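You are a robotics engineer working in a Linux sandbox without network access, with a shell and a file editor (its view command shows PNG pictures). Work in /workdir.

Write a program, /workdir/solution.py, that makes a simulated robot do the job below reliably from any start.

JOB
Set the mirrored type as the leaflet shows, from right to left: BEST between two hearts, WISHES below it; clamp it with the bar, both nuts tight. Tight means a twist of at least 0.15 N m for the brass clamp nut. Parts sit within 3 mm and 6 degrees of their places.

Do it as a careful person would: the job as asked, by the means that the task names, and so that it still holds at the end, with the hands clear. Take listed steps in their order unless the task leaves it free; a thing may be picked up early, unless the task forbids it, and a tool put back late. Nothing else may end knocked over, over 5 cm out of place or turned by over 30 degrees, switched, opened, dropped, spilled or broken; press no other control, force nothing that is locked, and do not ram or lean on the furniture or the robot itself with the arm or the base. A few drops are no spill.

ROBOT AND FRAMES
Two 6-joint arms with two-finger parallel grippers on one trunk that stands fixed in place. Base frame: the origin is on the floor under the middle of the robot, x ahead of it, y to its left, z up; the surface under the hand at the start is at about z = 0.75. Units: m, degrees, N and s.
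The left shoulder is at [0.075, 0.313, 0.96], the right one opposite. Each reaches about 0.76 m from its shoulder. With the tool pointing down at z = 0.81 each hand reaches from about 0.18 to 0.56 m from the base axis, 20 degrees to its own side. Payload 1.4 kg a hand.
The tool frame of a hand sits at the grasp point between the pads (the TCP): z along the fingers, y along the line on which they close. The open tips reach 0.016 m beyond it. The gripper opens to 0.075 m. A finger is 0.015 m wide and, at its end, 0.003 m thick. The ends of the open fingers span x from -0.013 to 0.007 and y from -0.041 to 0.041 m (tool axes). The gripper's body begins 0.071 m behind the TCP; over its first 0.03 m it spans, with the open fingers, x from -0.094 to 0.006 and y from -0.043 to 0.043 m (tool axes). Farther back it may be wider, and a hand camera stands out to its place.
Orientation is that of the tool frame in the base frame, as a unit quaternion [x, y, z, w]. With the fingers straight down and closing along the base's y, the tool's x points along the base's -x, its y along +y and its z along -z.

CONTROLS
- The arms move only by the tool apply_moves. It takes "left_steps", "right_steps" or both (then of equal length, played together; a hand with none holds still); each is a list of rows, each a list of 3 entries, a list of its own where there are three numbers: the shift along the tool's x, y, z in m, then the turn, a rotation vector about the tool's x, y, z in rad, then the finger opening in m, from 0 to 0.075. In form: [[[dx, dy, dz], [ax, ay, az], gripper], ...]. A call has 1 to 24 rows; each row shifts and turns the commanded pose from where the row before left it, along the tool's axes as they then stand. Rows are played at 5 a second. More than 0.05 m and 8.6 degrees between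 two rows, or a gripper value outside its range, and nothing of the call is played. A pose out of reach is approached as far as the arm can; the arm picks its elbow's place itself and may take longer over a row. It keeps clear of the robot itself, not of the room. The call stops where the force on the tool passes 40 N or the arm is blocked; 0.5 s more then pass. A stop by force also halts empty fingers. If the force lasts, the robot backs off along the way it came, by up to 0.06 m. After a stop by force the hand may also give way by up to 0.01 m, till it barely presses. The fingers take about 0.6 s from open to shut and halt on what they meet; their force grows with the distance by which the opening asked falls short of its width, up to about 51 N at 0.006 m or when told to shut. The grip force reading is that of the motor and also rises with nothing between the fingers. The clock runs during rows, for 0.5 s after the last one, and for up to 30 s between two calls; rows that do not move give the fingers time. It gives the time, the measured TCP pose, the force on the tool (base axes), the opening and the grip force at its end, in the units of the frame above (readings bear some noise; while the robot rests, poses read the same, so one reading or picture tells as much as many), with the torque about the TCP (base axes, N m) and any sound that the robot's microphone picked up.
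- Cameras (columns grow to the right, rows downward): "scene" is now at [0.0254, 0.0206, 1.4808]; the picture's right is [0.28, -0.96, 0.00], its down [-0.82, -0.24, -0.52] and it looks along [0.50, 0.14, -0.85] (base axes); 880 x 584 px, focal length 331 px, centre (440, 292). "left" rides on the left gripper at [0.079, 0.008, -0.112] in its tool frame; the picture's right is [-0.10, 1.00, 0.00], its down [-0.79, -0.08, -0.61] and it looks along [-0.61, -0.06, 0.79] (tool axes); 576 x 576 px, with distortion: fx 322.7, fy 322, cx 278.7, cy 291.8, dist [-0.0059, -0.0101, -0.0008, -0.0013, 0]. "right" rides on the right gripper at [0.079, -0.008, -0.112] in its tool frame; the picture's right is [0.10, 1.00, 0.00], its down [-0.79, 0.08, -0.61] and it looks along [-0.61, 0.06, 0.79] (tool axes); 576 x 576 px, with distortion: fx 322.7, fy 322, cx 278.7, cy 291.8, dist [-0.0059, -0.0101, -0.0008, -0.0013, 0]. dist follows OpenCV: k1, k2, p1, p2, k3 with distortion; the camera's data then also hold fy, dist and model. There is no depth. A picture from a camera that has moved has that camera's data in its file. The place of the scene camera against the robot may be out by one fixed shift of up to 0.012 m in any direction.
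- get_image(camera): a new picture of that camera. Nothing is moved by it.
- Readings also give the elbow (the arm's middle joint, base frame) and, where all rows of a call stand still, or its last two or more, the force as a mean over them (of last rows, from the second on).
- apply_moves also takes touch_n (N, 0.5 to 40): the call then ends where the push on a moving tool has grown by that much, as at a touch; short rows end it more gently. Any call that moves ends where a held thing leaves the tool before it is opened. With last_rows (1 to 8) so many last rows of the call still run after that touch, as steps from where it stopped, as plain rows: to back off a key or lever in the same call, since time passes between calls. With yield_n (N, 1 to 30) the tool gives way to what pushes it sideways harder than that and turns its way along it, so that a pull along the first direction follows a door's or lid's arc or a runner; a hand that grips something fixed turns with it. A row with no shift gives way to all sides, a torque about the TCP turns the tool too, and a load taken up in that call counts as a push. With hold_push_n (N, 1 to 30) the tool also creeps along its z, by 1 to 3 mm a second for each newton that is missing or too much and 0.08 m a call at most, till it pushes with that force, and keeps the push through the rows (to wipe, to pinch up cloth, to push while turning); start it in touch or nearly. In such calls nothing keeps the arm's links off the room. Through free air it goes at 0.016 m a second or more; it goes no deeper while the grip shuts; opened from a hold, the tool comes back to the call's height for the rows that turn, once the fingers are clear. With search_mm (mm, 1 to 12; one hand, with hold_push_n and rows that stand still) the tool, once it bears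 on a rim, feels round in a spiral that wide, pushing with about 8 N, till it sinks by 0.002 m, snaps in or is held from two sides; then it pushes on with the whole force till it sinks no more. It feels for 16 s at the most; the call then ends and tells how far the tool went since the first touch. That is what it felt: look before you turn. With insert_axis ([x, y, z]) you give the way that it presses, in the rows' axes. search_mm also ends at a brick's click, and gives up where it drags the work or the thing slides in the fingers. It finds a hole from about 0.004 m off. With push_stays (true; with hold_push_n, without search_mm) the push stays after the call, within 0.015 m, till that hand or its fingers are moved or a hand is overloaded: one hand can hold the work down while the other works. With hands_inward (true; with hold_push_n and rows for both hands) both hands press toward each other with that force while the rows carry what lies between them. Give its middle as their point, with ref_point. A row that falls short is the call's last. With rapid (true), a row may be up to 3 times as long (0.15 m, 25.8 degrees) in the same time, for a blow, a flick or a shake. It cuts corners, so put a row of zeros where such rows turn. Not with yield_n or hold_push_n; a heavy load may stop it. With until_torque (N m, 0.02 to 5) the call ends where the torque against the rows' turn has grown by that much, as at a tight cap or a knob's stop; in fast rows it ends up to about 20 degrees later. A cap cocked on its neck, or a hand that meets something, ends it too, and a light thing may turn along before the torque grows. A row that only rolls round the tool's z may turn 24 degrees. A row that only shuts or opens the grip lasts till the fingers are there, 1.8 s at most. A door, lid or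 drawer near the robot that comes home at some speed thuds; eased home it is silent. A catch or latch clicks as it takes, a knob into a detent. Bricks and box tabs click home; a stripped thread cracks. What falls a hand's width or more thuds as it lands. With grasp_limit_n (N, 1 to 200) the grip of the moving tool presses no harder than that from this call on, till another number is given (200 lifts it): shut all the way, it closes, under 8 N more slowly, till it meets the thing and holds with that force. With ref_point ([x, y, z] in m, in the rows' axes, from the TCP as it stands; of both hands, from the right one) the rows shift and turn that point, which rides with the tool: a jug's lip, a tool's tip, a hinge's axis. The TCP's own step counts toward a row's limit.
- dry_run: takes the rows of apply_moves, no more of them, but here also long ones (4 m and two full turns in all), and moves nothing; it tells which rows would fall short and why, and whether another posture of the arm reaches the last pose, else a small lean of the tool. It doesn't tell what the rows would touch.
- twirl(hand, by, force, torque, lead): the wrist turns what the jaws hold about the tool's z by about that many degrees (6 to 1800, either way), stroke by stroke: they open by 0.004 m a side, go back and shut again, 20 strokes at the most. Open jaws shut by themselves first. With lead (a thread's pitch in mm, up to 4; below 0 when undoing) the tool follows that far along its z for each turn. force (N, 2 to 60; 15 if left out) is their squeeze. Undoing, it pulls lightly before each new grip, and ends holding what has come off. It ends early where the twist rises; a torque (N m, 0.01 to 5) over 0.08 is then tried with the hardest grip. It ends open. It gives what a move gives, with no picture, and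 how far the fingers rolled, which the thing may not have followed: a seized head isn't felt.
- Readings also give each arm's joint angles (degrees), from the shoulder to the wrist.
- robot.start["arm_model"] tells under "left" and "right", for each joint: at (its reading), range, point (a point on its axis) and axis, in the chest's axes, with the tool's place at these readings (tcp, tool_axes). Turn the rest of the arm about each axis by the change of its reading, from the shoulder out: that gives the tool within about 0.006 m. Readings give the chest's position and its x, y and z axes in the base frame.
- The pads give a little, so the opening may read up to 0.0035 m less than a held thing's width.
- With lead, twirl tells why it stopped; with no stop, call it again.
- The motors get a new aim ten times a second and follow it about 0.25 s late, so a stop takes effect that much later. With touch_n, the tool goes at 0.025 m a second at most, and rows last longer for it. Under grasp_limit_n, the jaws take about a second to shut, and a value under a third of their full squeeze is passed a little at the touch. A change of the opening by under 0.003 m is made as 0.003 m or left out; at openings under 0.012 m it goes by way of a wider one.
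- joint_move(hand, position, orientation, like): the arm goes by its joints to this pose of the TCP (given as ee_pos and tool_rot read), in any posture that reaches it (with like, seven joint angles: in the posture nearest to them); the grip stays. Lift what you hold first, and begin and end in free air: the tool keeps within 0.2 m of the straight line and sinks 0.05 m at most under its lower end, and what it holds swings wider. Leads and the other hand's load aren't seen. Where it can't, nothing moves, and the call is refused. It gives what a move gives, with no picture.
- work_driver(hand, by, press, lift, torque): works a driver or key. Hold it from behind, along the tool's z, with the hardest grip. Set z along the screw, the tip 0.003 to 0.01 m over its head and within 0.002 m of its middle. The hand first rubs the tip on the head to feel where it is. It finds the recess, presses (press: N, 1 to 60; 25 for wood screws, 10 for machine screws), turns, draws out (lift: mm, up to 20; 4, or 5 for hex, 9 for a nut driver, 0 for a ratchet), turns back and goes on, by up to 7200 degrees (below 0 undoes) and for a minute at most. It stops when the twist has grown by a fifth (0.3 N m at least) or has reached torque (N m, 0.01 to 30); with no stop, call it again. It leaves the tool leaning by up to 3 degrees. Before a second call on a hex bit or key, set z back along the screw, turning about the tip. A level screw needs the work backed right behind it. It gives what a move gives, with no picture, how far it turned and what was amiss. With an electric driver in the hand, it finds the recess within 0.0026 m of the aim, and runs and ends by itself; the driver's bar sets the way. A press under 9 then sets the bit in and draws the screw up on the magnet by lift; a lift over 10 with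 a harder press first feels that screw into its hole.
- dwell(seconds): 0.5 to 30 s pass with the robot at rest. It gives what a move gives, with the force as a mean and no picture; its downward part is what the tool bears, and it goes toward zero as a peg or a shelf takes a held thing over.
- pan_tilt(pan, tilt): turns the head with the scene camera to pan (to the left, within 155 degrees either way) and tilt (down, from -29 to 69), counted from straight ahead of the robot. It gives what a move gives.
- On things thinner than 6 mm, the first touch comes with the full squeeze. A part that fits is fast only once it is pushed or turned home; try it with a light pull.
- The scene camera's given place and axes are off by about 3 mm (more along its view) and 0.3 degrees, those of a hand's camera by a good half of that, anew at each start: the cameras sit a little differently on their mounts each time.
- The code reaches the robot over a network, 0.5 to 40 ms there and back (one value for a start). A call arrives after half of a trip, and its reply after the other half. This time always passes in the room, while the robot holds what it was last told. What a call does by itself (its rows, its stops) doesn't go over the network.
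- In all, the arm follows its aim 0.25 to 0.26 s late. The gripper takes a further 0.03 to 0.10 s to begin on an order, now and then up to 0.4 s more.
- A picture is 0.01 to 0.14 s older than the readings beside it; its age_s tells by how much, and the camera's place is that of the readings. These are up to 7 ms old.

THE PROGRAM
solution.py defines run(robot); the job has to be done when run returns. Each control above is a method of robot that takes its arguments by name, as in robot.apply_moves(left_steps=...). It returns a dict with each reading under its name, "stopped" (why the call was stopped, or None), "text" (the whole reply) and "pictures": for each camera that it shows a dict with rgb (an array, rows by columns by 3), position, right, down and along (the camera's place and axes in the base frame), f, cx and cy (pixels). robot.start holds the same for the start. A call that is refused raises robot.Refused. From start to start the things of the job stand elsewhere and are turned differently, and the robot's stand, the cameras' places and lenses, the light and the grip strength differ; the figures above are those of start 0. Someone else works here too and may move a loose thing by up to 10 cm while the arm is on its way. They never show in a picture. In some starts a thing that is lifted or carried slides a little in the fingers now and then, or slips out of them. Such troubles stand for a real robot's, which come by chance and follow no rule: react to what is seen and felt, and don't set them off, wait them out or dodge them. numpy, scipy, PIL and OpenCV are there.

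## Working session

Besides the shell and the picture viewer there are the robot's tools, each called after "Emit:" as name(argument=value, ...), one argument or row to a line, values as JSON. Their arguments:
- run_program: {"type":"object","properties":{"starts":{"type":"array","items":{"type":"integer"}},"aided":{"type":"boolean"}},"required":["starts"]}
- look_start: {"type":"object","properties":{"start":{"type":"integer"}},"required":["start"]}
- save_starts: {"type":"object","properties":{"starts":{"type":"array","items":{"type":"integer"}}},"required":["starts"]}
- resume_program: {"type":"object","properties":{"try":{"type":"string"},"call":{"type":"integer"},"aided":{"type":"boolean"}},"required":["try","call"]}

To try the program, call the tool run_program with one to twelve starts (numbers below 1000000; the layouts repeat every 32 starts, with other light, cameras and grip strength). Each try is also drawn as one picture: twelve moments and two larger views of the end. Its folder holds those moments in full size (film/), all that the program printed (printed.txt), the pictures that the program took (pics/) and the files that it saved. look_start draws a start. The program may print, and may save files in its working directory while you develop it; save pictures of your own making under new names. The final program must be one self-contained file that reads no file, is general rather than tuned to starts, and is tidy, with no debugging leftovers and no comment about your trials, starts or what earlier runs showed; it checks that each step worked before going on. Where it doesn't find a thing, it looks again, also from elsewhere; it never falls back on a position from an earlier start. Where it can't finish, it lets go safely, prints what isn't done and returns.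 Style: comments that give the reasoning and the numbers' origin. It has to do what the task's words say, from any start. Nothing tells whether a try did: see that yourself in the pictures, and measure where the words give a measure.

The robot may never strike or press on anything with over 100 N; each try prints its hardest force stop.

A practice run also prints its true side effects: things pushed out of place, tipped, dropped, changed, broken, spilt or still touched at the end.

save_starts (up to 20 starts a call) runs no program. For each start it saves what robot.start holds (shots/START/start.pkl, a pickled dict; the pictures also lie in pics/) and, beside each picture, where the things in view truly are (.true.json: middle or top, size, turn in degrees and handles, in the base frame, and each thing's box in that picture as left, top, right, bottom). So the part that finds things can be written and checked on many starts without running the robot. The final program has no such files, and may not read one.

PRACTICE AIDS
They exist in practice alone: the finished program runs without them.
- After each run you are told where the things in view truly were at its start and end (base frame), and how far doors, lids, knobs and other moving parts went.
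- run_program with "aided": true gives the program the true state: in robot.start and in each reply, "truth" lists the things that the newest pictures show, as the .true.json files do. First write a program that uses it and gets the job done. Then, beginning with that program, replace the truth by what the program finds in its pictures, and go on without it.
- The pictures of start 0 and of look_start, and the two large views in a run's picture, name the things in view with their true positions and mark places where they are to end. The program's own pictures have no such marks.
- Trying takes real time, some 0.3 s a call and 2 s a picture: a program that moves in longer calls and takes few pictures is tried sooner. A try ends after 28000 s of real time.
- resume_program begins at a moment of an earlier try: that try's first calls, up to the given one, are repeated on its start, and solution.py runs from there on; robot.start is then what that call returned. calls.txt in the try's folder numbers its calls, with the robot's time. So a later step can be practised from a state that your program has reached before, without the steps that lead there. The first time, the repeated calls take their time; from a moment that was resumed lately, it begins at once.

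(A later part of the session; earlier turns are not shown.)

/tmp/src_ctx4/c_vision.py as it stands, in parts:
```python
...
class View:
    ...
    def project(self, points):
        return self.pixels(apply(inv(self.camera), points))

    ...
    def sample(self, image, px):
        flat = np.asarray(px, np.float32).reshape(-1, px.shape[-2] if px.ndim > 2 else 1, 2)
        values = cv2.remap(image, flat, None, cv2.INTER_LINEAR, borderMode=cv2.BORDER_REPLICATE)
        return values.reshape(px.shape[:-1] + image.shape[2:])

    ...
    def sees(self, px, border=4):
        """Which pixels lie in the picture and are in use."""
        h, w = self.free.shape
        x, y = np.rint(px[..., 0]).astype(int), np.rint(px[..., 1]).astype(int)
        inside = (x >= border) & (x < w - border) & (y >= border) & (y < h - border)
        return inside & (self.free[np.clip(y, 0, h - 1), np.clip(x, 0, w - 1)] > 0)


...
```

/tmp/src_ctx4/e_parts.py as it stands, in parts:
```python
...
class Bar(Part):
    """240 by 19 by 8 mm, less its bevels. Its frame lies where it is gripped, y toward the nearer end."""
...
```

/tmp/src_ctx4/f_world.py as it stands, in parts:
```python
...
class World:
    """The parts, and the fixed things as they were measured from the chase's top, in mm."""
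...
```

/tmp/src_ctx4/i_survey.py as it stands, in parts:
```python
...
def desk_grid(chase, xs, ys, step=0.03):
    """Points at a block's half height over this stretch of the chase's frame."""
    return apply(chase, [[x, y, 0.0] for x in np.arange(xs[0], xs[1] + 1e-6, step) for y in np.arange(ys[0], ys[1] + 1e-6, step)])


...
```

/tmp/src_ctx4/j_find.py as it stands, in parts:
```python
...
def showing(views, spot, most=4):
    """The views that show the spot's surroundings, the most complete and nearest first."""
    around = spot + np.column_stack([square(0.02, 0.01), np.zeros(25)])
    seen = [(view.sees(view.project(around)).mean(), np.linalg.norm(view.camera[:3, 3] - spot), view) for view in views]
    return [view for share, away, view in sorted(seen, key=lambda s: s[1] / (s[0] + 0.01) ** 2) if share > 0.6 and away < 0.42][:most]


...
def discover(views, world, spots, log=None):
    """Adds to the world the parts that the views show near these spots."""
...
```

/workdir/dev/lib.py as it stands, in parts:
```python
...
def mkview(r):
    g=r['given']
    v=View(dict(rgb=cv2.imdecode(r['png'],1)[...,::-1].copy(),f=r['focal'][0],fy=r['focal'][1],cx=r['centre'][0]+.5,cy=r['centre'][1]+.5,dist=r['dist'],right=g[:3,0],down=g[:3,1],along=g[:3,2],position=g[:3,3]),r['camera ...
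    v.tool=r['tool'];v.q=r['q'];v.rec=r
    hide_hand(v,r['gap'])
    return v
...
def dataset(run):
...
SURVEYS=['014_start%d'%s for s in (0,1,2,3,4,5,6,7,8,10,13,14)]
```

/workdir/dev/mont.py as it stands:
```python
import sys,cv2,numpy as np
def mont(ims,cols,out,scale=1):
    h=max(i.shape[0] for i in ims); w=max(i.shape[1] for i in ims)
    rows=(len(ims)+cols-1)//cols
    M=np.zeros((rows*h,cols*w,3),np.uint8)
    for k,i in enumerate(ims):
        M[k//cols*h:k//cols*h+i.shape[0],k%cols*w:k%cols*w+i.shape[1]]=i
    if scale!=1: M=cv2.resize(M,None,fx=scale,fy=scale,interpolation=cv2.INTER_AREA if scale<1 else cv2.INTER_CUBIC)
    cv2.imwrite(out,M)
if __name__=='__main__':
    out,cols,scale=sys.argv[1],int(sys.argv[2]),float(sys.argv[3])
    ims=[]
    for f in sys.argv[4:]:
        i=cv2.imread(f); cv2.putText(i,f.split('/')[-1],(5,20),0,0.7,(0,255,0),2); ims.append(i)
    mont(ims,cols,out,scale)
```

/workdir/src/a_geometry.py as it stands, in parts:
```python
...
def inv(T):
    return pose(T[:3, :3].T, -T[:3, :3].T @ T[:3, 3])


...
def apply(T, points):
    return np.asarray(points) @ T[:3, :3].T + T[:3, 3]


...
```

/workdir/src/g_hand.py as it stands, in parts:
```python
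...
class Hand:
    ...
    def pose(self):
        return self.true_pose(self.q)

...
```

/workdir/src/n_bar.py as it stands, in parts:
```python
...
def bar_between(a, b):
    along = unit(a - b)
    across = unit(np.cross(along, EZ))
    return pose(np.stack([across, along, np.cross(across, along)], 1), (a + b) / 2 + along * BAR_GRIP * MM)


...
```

```bash
cd /workdir/dev && cat > t53.py <<'E'
from lib import *
def warmth(part,views):
    vals=[]
    for v in showing(views,part.pose[:3,3]):
        px=v.project(apply(part.pose,part.hull*0.7));ok=v.sees(px)
        if ok.sum()>3: vals.append(np.percentile(v.sample(v.channels,px[ok][None])[0,:,1],60))
    return np.median(vals)
true=[];
for run in SURVEYS:
    R,C,TR=dataset(run);V=[mkview(r) for r in R];W=World(C);log=[]
    W.parts.append(Bar(C@bar_between(np.array([.096,.12,0]),np.array([.096,-.12,0]))))
    sp=desk_grid(C,(-.23,.16),(-.39,.39));l=apply(inv(C),sp);sp=sp[~((l[:,0]>.11)&(l[:,1]>.17))]
    discover(V,W,sp,log);out=[];good=[]
    for b,c,m,p,ap in log:
        if p is None or not ap or m<.45: continue
        t=min(TR,key=lambda t:np.linalg.norm(t['p']-p.pose[:3,3]));d=np.linalg.norm(p.pose[:3,3]-t['p'])
        if d<.008: good.append((warmth(p,V),m,isinstance(p,Nut)))
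        else: out.append('%s m%.2f w%.2f %s'%(p.name,m,warmth(p,V),((inv(C)@p.pose)[:2,3]*1000).round().astype(int).tolist()))
    g=np.array(good);print(run,len(g),'warm blocks %.2f-%.2f'%(g[g[:,2]==0,0].min(),g[g[:,2]==0,0].max()),'nuts',g[g[:,2]==1,0],'min merit %.2f'%g[:,1].min(),out)
for s in range(32):
    for c in ('scene','left','right'):
        for t in json.load(open(f'/workdir/shots/{s}/pics/000_{c}.true.json'))['things']:
            if t['name'] in ('letter a type block','letter f type block','letter n type block') and t.get('tilt',0)>5: print(s,t)
E
python3 t53.py | cut -c1-300
```

```text
014_start0 17 warm blocks 0.57-0.90 nuts [1.25 1.3 ] min merit 0.66 ['nut m0.53 w0.41 [-269, 391]', 'nut m0.56 w0.38 [-269, 430]', 'nut m0.47 w0.40 [-262, 378]', 'block m0.52 w0.40 [-268, 384]', 'nut m0.53 w0.76 [-260, -386]', 'nut m0.47 w0.28 [171, 181]', 'block m0.50 w0.84 [-269, 303]']
014_start1 18 warm blocks 0.74-0.89 nuts [1.5  1.41] min merit 0.52 []
014_start2 17 warm blocks 0.63-1.10 nuts [1.37 1.52] min merit 0.64 ['nut m0.47 w0.15 [180, 181]', 'nut m0.50 w0.07 [156, 184]', 'nut m0.50 w0.07 [156, 184]']
014_start3 19 warm blocks 0.48-0.79 nuts [1.19 1.13] min merit 0.53 ['nut m0.49 w0.59 [120, -88]']
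014_start4 17 warm blocks 0.49-0.75 nuts [1.12 1.2 ] min merit 0.59 ['nut m0.48 w0.48 [130, 332]', 'nut m0.50 w0.07 [153, 186]', 'nut m0.54 w0.65 [131, 310]', 'nut m0.47 w0.06 [151, 186]', 'nut m0.55 w0.26 [-266, 355]']
014_start5 17 warm blocks 0.50-0.73 nuts [1.2  1.17] min merit 0.64 []
014_start6 21 warm blocks 0.50-0.88 nuts [1.25 1.23] min merit 0.52 ['I block m0.55 w0.63 [-92, -324]', 'block m0.48 w0.11 [-269, 366]', 'block m0.47 w0.16 [-267, 360]']
014_start7 17 warm blocks 0.58-0.83 nuts [1.17 1.25] min merit 0.63 ['nut m0.47 w0.98 [169, -189]', 'nut m0.48 w1.01 [130, -204]', 'block m0.48 w1.12 [-202, -126]']
014_start8 17 warm blocks 0.35-0.64 nuts [1.16 1.21] min merit 0.61 ['block m0.48 wnan [-269, 390]', 'block m0.49 wnan [-268, 388]', 'nut m0.51 wnan [-269, 414]', 'block m0.52 wnan [-270, 360]', 'nut m0.46 w0.34 [133, 331]', 'nut m0.47 w0.34 [-269, -412]']
014_start10 20 warm blocks 0.47-0.84 nuts [1.15 0.87] min merit 0.45 ['block m0.48 w0.07 [-267, -407]', 'nut m0.51 w0.28 [-268, -380]', 'nut m0.51 w0.07 [-268, -398]']
014_start13 17 warm blocks 0.59-0.84 nuts [1.53 1.32] min merit 0.62 ['nut m0.53 w0.16 [-266, 386]', 'nut m0.52 w0.16 [-267, 388]', 'block m0.50 wnan [-268, 366]', 'block m0.54 w0.17 [-270, 388]', 'block m0.49 wnan [-268, -387]', 'nut m0.47 w0.59 [-267, -388]', 'nut m0.46 w0.16 [-259, 381]', 'nut m0
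014_start14 17 warm blocks 0.41-0.65 nuts [1.12 1.08] min merit 0.58 ['nut m0.53 w0.31 [-263, 388]', 'block m0.50 w0.44 [-268, -320]', 'block m0.51 w0.25 [-268, -322]', 'nut m0.60 w0.32 [-262, 392]', 'nut m0.51 w0.01 [156, 186]', 'nut m0.58 w0.76 [135, 319]']
numpy/_core/fromnumeric.py:3860: RuntimeWarning: Mean of empty slice.
  return _methods._mean(a, axis=axis, dtype=dtype,
numpy/_core/_methods.py:144: RuntimeWarning: invalid value encountered in scalar divide
  ret = ret.dtype.type(ret / rcount)
```

```bash
cd /workdir && ls && wc -l src/*.py
```

```text
dev
dev.txt
pics
runs
shots
solution.py
src
start0
   142 src/a_geometry.py
    73 src/b_shapes.py
   225 src/c_vision.py
    38 src/d_chase.py
   138 src/e_parts.py
    44 src/f_world.py
   257 src/g_hand.py
    57 src/h_setup.py
    41 src/i_survey.py
   228 src/j_find.py
   152 src/k_plan.py
   140 src/l_handle.py
   109 src/m_type.py
   105 src/n_bar.py
   166 src/o_nuts.py
   167 src/y_job.py
  2082 total
```

```bash
cd /workdir && cat src/a_geometry.py src/b_shapes.py src/c_vision.py
```

```text
import copy
import itertools

import cv2
import numpy as np
from scipy.spatial.transform import Rotation

MM = 0.001
EX, EY, EZ = np.eye(3)
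HANDS = ("left", "right")


class Failure(Exception):
    """A step didn't work."""


# ---------------------------------------------------------------- poses (4 x 4 matrices)

def pose(rot=None, pos=None):
    out = np.eye(4)
    if rot is not None:
        out[:3, :3] = rot
    if pos is not None:
        out[:3, 3] = pos
    return out


def inv(T):
    return pose(T[:3, :3].T, -T[:3, :3].T @ T[:3, 3])


def rotation(vector):
    return cv2.Rodrigues(np.asarray(vector, float))[0]


def rotvec(R):
    return Rotation.from_matrix(R).as_rotvec()


def about(axis, degrees):
    return rotation(np.asarray(axis, float) * np.radians(degrees))


def apply(T, points):
    return np.asarray(points) @ T[:3, :3].T + T[:3, 3]


def shifted(T, by):
    return pose(T[:3, :3], T[:3, 3] + by)


def unit(v):
    return v / (np.linalg.norm(v, axis=-1, keepdims=True) + 1e-12)


def distance(a, b):
    """Between two poses' origins."""
    return float(np.linalg.norm(a[:3, 3] - b[:3, 3]))


def angle(a, b):
    """Between two poses' orientations, in degrees."""
    return float(np.degrees(np.arccos(np.clip((np.trace(a[:3, :3].T @ b[:3, :3]) - 1) / 2, -1, 1))))


def heading(v):
    return float(np.degrees(np.arctan2(v[1], v[0])))


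def wrap(degrees):
    return (degrees + 180.0) % 360.0 - 180.0


def tool_down(yaw, pitch=0.0, roll=0.0):
    """Fingers down and the camera on the robot's side, then turned by yaw about the vertical.
    pitch turns about the closing line (above 0 the camera comes down), roll tips that line."""
    return about(EZ, yaw) @ about(EX, roll) @ about(EY, -pitch) @ np.diag([-1.0, 1.0, -1.0])


# ---------------------------------------------------------------- the arm
# Link lengths and ranges are those of robot.start["arm_model"]. The joints are counted so that
# both arms share one formula: 1 and 6 about +z, 2 to 4 about +y, 5 about +x.

ARM_BASE = {"left": np.array([0.06, 0.3, 0.96]), "right": np.array([0.06, -0.3, 0.96])}
SHOULDER_OUT, UPPER_ARM, FOREARM, WRIST_LINK = 0.02, 0.264, np.array([0.245, 0.06]), 0.074
WRIST_IN_TOOL = np.array([-0.044, 0.0, -0.1663])
JOINT_LOW = np.radians([-145, -88, 2, -88, -88, -118])
JOINT_HIGH = np.radians([145, 118, 156, 88, 88, 118])      # the elbow less, as the hand would meet the arm
JOINT_AXES = np.array([EZ, EY, EY, EY, EX, EZ])
JOINT_ZERO = np.radians([0, 0, 90, 90, 0, 0])
LINKS = np.array([[0, 0, 0], [SHOULDER_OUT, 0, 0], [0, 0, UPPER_ARM], [FOREARM[0], 0, FOREARM[1]],
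                  [0, 0, -WRIST_LINK], [0, 0, 0]])
FLANGE = pose(np.diag([-1.0, 1.0, -1.0]), [WRIST_IN_TOOL[0], 0.0, WRIST_IN_TOOL[2]])


def joint_frames(hand, q):
    T = pose(pos=ARM_BASE[hand])
    frames = []
    for link, axis, turn in zip(LINKS, JOINT_AXES, q - JOINT_ZERO):
        T = T @ pose(rotation(axis * turn), link)
        frames.append(T)
    return frames


def forward(hand, q):
    return joint_frames(hand, q)[-1] @ FLANGE


def inverse(hand, T):
    """Joint angles (elbow up) for tool poses of shape (..., 4, 4), and the room that is left in
    degrees to the nearest joint's end or to the stretched arm; below 0 is out of reach."""
    R = T[..., :3, :3]
    wrist = T[..., :3, 3] + R @ WRIST_IN_TOOL - ARM_BASE[hand]
    q1 = np.arctan2(wrist[..., 1], wrist[..., 0])
    out = np.stack([np.cos(q1), np.sin(q1), 0 * q1], -1)
    side = np.stack([-np.sin(q1), np.cos(q1), 0 * q1], -1)
    z = R[..., 2]
    q5 = np.arcsin(np.clip((z * side).sum(-1), -1, 1))
    slope = np.arctan2(-(z * out).sum(-1), -z[..., 2])
    axis5 = out * np.cos(slope)[..., None] - EZ * np.sin(slope)[..., None]
    q6 = np.arctan2(-(R[..., 1] * axis5).sum(-1), -(R[..., 0] * axis5).sum(-1))
    r = np.hypot(wrist[..., 0], wrist[..., 1]) + WRIST_LINK * np.sin(slope) - SHOULDER_OUT
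    h = wrist[..., 2] + WRIST_LINK * np.cos(slope)
    fore, span = np.hypot(*FOREARM), np.hypot(r, h)
    cosine = (span ** 2 - UPPER_ARM ** 2 - fore ** 2) / (2 * UPPER_ARM * fore)
    bend = np.arccos(np.clip(cosine, -1, 1))
    q2 = np.arctan2(r, h) - np.arctan2(fore * np.sin(bend), UPPER_ARM + fore * np.cos(bend))
    q3 = bend + np.arctan2(FOREARM[1], FOREARM[0])
    q = np.stack([q1, q2, q3, slope + np.pi - q2 - q3, q5, q6], -1)
    room = np.degrees(np.minimum(q - JOINT_LOW, JOINT_HIGH - q).min(-1))
    # A nearly stretched arm is ill-conditioned: 1 mm of spare span counts as 1 degree of room.
    return q, np.minimum(room, (UPPER_ARM + fore - span) / MM)


def read_pose(reply, hand):
    return pose(Rotation.from_quat(reply[hand + "_tool_rot"]).as_matrix(), reply[hand + "_ee_pos"])


def between(a, b, share):
    """The pose that lies this share of the way from a to b."""
    turn = rotvec(a[:3, :3].T @ b[:3, :3])
    return pose(a[:3, :3] @ rotation(turn * share), a[:3, 3] + share * (b[:3, 3] - a[:3, 3]))
# ---------------------------------------------------------------- solid shapes
# A box is a pose and three half sizes.

def box(low, high, unit_length=MM):
    low, high = np.array(low) * unit_length, np.array(high) * unit_length
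    return pose(pos=(low + high) / 2), np.abs(high - low) / 2


def placed(T, boxes):
    return [(T @ frame, half) for frame, half in boxes]


SIGNS = np.array(list(itertools.product((-1, 1), repeat=3)))


def corners(boxes):
    return np.concatenate([apply(frame, SIGNS * half) for frame, half in boxes])


def gaps(points, boxes, limit=0.03):
    """Each point's distance from the nearest box, below 0 inside one, and no more than limit."""
    flat = points.reshape(-1, 3)
    out = np.full(len(flat), limit)
    x, y, z = np.ascontiguousarray(flat.T)
    for frame, half in boxes:
        middle, span = frame[:3, 3], np.abs(frame[:3, :3]) @ half + limit
        near = np.flatnonzero((np.abs(y - middle[1]) < span[1]) & (z < middle[2] + span[2]))
        near = near[np.abs(x[near] - middle[0]) < span[0]]
        if len(near):
            beyond = np.abs((flat[near] - middle) @ frame[:3, :3]) - half
            gap = np.linalg.norm(np.maximum(beyond, 0), axis=1) + np.minimum(beyond.max(1), 0)
            out[near] = np.minimum(out[near], gap)
    return out.reshape(points.shape[:-1])


def in_sight(points, eye, boxes):
    """Which points an eye, or eyes of shape (n, 1, 3), see past the boxes. Points on a box's
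    surface count as outside it."""
    seen = True
    for frame, half in boxes:
        start, way = apply(inv(frame), points), (eye - points) @ frame[:3, :3] + 1e-9
        a, b = (0.1 * MM - half - start) / way, (half - 0.1 * MM - start) / way
        low, high = np.minimum(a, b), np.maximum(a, b)
        enter = np.maximum(np.maximum(low[..., 0], low[..., 1]), low[..., 2])
        leave = np.minimum(np.minimum(high[..., 0], high[..., 1]), high[..., 2])
        seen = seen & ((enter > leave) | (leave < 0) | (enter > 1))
    return seen


# A finger as the other hand's camera shows it, in mm and tool axes: at each z, how far it reaches
# back along x and how thick it is. Its front edge is straight, at x = 7.
FINGER = np.array([[-62, -90, 25], [-50, -90, 24], [-36, -70, 18], [-22, -45, 12], [-12, -34, 7], [0, -21, 5], [17, -4, 2.5]])
FINGER_FRONT = 7


def finger_points(gap, side, levels):
    points = []
    for z in levels:
        back, thick = (np.interp(z, FINGER[:, 0], FINGER[:, k]) for k in (1, 2))
        for x in np.linspace(back, FINGER_FRONT, int((FINGER_FRONT - back) / (7 if z > -20 else 14)) + 2):
            points += [[x * MM, side * (gap / 2 + y * MM), z * MM] for y in (0, thick)]
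    return np.array(points)


def gripper_points(gap):
    """Points on the outside of the hand, and for each the distance that it should keep."""
    fingers = np.concatenate([finger_points(gap, side, (17, 11, 4, -4, -12, -22, -36, -50)) for side in (-1, 1)])
    body = [(x, y, z) for x in np.linspace(-94, 7, 5) for y in (-45, -15, 15, 45) for z in (-55, -85)]
    wrist = [(-44 + 36 * np.cos(a), 36 * np.sin(a), z) for a in np.arange(8) * np.pi / 4 for z in (-130, -195)]
    camera = [(x, y, z) for x, z in ((92, -105), (74, -108), (104, -128), (45, -112)) for y in (-20, 0, 20)]
    points = np.concatenate([fingers, np.array(body + wrist + camera) * MM])
    # The tips are steered by sight; farther up, an error of 2 degrees in the hand's lean adds to that.
    return points, np.minimum(1.5 * MM + 0.035 * np.linalg.norm(points - [0, 0, 0.017], axis=1), 6 * MM)
# ---------------------------------------------------------------- pictures and edge fitting

MIX = np.array([[0.4, 1, 1], [0.45, 0, -1], [0.15, -1, 0]], np.float32)   # RGB to light, warm, reddish


class View:
    """One picture with its camera's pose; pixel (0, 0) is the middle of the top left pixel."""

    def __init__(self, picture, camera=None):
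        self.rgb = np.asarray(picture["rgb"])
        self.focal = np.array([picture["f"], picture.get("fy", picture["f"])], float)
        self.centre = np.array([picture["cx"], picture["cy"]], float) - 0.5
        self.dist = np.asarray(picture.get("dist", np.zeros(5)), float)
        u, _, vt = np.linalg.svd(np.stack([picture["right"], picture["down"], picture["along"]], 1))
        self.given = pose(u @ vt, picture["position"])
        self.camera = self.given if camera is None else camera
        self.free = np.ones(self.rgb.shape[:2], np.uint8)
        # Logarithms make steps of brightness and of colour independent of exposure and colour cast.
        self.smooth = cv2.GaussianBlur(self.rgb.astype(np.float32), (0, 0), 0.6) + 12.0
        self.channels = np.log(self.smooth) @ MIX
        self.edges = self.nearness = None

    def pixels(self, local):
        """Of points in the camera's own frame."""
        xy = local[..., :2] / np.maximum(local[..., 2:], 0.01)
        x, y = xy[..., 0], xy[..., 1]
        k1, k2, p1, p2, _ = self.dist
        r2 = np.minimum(x * x + y * y, 2.5)
        radial = 1 + k1 * r2 + k2 * r2 * r2
        bent = np.stack([x * radial + 2 * p1 * x * y + p2 * (r2 + 2 * x * x),
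                         y * radial + 2 * p2 * x * y + p1 * (r2 + 2 * y * y)], -1)
        return bent * self.focal + self.centre

    def project(self, points):
        return self.pixels(apply(inv(self.camera), points))

    def on_plane(self, px, z):
        """Where the lines of sight through these pixels meet the level plane at height z."""
        px = np.asarray(px, float)
        local = np.concatenate([(px - self.centre) / self.focal, np.ones(px.shape[:-1] + (1,))], -1)
        for _ in range(2):
            local[..., :2] += (px - self.pixels(local)) / self.focal
        rays = local @ self.camera[:3, :3].T
        return self.camera[:3, 3] + rays * ((z - self.camera[2, 3]) / np.minimum(rays[..., 2:], -0.02))

    def sample(self, image, px):
        flat = np.asarray(px, np.float32).reshape(-1, px.shape[-2] if px.ndim > 2 else 1, 2)
        values = cv2.remap(image, flat, None, cv2.INTER_LINEAR, borderMode=cv2.BORDER_REPLICATE)
        return values.reshape(px.shape[:-1] + image.shape[2:])

    def hide(self, points, margin=3):
        """Takes what a convex thing with these corners covers, and a margin in pixels, out of use."""
        local = apply(inv(self.camera), points)
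        if local[:, 2].min() > 0.02:
            hull = cv2.convexHull(np.rint(self.pixels(local)).astype(np.int32))
            cv2.fillConvexPoly(self.free, hull, 0)
            if margin:
                cv2.polylines(self.free, [hull], True, 0, 2 * margin)

    def without(self, boxes, margin=3):
        """A copy in which these boxes are out of use."""
        view = copy.copy(self)
        view.free = self.free.copy()
        for one in boxes:
            view.hide(corners([one]), margin)
        return view

    def sees(self, px, border=4):
        """Which pixels lie in the picture and are in use."""
        h, w = self.free.shape
        x, y = np.rint(px[..., 0]).astype(int), np.rint(px[..., 1]).astype(int)
        inside = (x >= border) & (x < w - border) & (y >= border) & (y < h - border)
        return inside & (self.free[np.clip(y, 0, h - 1), np.clip(x, 0, w - 1)] > 0)


# An edge point is a row: place (3), tangent (3), kind. Seen from outside a face whose outline runs
# anticlockwise, the kind tells what lies inside the outline.
ANY, DARKER, LIGHTER, GREYER, REDDER = range(5)


def edge_points(outline, kind, step, closed=True, trim=0.0):
    outline = np.asarray(outline, float)
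    out = []
    for a, b in zip(outline, np.roll(outline, -1, 0) if closed else outline[1:]):
        length = np.linalg.norm(b - a)
        count = max(1, int(round((length - 2 * trim) / step)))
        along = (trim + (np.arange(count) + 0.5) / count * (length - 2 * trim)) / length
        out.append(np.column_stack([a + along[:, None] * (b - a),
                                    np.tile(np.append((b - a) / length, kind), (count, 1))]))
    return np.concatenate(out)


def rectangle(half_x, half_y, z, x=0.0, y=0.0):
    return np.array([[x + half_x, y + half_y, z], [x - half_x, y + half_y, z],
                     [x - half_x, y - half_y, z], [x + half_x, y - half_y, z]])


def edge_pixels(view, local_pose, edges):
    """Camera-frame points, their pixels, and the picture's normals that point into the outline."""
    local = apply(local_pose, edges[:, :3])
    px = view.pixels(local)
    tangent = unit(view.pixels(local + 0.2 * MM * edges[:, 3:6] @ local_pose[:3, :3].T) - px)
    return local, px, np.stack([tangent[:, 1], -tangent[:, 0]], 1)


def edge_strength(steps, kind):
    """How well steps of (light, warm, reddish), taken inward, fit each kind of edge."""
    light, warm, reddish = steps[..., 0], steps[..., 1], steps[..., 2]
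    return np.select([kind == DARKER, kind == LIGHTER, kind == GREYER, kind == REDDER],
                     [-light, light, -0.5 * warm - 0.5 * light, reddish],
                     np.sqrt(light ** 2 + 0.7 * warm ** 2))


def find_edges(view, px, normal, kind, radius):
    """The offset along each normal of the best edge within radius pixels, and its strength."""
    offsets = np.arange(-radius - 1.0, radius + 1.01, 0.5)
    side = np.stack([-normal[:, 1], normal[:, 0]], 1)
    line = px[:, None] + offsets[:, None] * normal[:, None]
    profile = sum(view.sample(view.smooth, line + k * side[:, None]) for k in (-1, 0, 1))
    # A ratio to the mean, as the logarithm would draw a blurred edge toward its dark side.
    profile = (profile / profile.mean(1, keepdims=True)) @ MIX
    strength = edge_strength(profile[:, 2:] - profile[:, :-2], kind[:, None])
    offsets = offsets[1:-1]
    inner = strength[:, 1:-1]
    peaks = (inner >= strength[:, :-2]) & (inner >= strength[:, 2:]) & (inner > 0)
    # Beyond about 0.04 a pixel an edge is certain; of two certain ones the nearer is meant.
    merit = peaks * inner / (np.abs(inner) + 0.04) * np.exp(-0.5 * (offsets[1:-1] / radius) ** 2)
    best, rows = merit.argmax(1) + 1, np.arange(len(px))
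    before, top, after = (strength[rows, best + k] for k in (-1, 0, 1))
    fraction = np.clip(0.5 * (before - after) / np.minimum(before - 2 * top + after, -1e-6), -0.5, 0.5)
    return offsets[best] + 0.5 * fraction, np.where(merit.max(1) > 0, top, 0.0)


def fit_pose(views, edges_for, start, sigma, radii, prior=None, weak=0.012):
    """Fits a model's pose to the edges in the views, with a shrinking search radius.

    edges_for gives the model's visible edge points for a camera at a place in the model's frame.
    sigma is how far the pose may leave the prior: metres along, radians about the model's axes.
    Returns the pose, the share of the visible points that lie on an edge, and their number."""
    T, prior = start.copy(), start if prior is None else prior
    stiffness = 1.0 / np.asarray(sigma, float) ** 2
    share, count = 0.0, 0
    for radius in radii:
        found = []
        for view in views:
            local_pose = inv(view.camera) @ T
            edges = edges_for(inv(local_pose)[:3, 3])
            local, px, normal = edge_pixels(view, local_pose, edges)
            keep = view.sees(px) & (local[:, 2] > 0.03)
            if keep.any():
                offset, strength = find_edges(view, px[keep], normal[keep], edges[keep, 6], radius)
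                found.append((view, edges[keep, :3], px[keep] + offset[:, None] * normal[keep], normal[keep],
                              np.clip(strength / weak - 1.0, 0.0, 1.0)))
        count = sum(len(f[1]) for f in found)
        if count < 8:
            return T, 0.0, count
        for scale in (0.6 * radius, 0.4 * radius, 0.3 * radius):
            off = inv(prior) @ T
            normal_matrix = np.diag(stiffness)
            gradient = -stiffness * np.concatenate([off[:3, 3], cv2.Rodrigues(off[:3, :3])[0].ravel()])
            good = 0.0
            for view, points, target, normal, trust in found:
                local_pose = inv(view.camera) @ T
                local = apply(local_pose, points)
                miss = ((target - view.pixels(local)) * normal).sum(1)
                pull = normal * view.focal / local[:, 2:]
                pull = np.column_stack([pull, -(pull * local[:, :2]).sum(1) / local[:, 2]]) @ local_pose[:3, :3]
                jacobian = np.column_stack([pull, np.cross(points, pull)])
                weight = trust / (1 + (miss / max(scale, 0.6)) ** 2) ** 2 / max(scale, 1.0) ** 2
                normal_matrix = normal_matrix + (jacobian.T * weight) @ jacobian
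                gradient = gradient + (jacobian.T * weight) @ miss
                good += (trust * (np.abs(miss) < 1.0)).sum()
            step = np.linalg.solve(normal_matrix, gradient)
            T = T @ pose(rotation(step[3:]), step[:3])
            share = good / count
    return T, share, count


def loose(mm, degrees):
    """The sigma of fit_pose; each argument is one number or three."""
    return np.concatenate([np.broadcast_to(mm, 3) * MM, np.radians(np.broadcast_to(degrees, 3))])


def edge_maps(view, kinds, spread):
    """For each kind, 16 maps of how well each pixel's neighbourhood fits an edge of that direction."""
    gx, gy = (cv2.Sobel(view.channels, cv2.CV_32F, *d, scale=0.125) for d in ((1, 0), (0, 1)))
    kernel = np.ones((2 * spread + 1,) * 2, np.uint8)
    maps = {}
    for kind in kinds:
        size = np.hypot(edge_strength(gx, np.array(kind)), edge_strength(gy, np.array(kind)))
        maps[kind] = []
        for k in range(8 if kind == ANY else 16):
            turn = k * np.pi / 8
            across = edge_strength(gx * np.float32(np.cos(turn)) + gy * np.float32(np.sin(turn)), np.array(kind))
            fit = (np.maximum(across, 0) / (size + 1e-4)) ** 4 * size ** 2 / (size ** 2 + 0.02 ** 2)
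            fit = cv2.blur(cv2.dilate(fit * view.free, kernel), kernel.shape)
            maps[kind].append(np.pad(fit, PAD))
        if kind == ANY:
            maps[kind] *= 2
    return maps


PAD = 120


def shift_scores(view, maps, T, edges, reach, stride):
    """The model's fit for each shift of its picture by up to reach pixels, and those shifts."""
    local, px, normal = edge_pixels(view, inv(view.camera) @ T, edges)
    reach = reach // stride * stride
    shifts = np.arange(-reach, reach + 1, stride)
    total = np.zeros((len(shifts),) * 2, np.float32)
    bins = np.rint(np.arctan2(normal[:, 1], normal[:, 0]) / (np.pi / 8)).astype(int) % 16
    h, w = view.free.shape
    for (x, y), k, kind in zip(np.rint(px).astype(int).tolist(), bins.tolist(), edges[:, 6].astype(int).tolist()):
        if reach - PAD <= x < w + PAD - reach and reach - PAD <= y < h + PAD - reach:
            total += maps[kind][k][y + PAD - reach:y + PAD + reach + 1:stride, x + PAD - reach:x + PAD + reach + 1:stride]
    return total / len(edges), shifts


def moved_in_picture(view, T, shift):
    """The pose, turned about the camera so that its picture shifts by so many pixels."""
    local = apply(inv(view.camera), T[:3, 3])
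    wanted = local / local[2] + np.append(shift / view.focal, 0.0)
    swing = pose(rotation(np.cross(unit(local), unit(wanted))))
    return view.camera @ swing @ inv(view.camera) @ T
```

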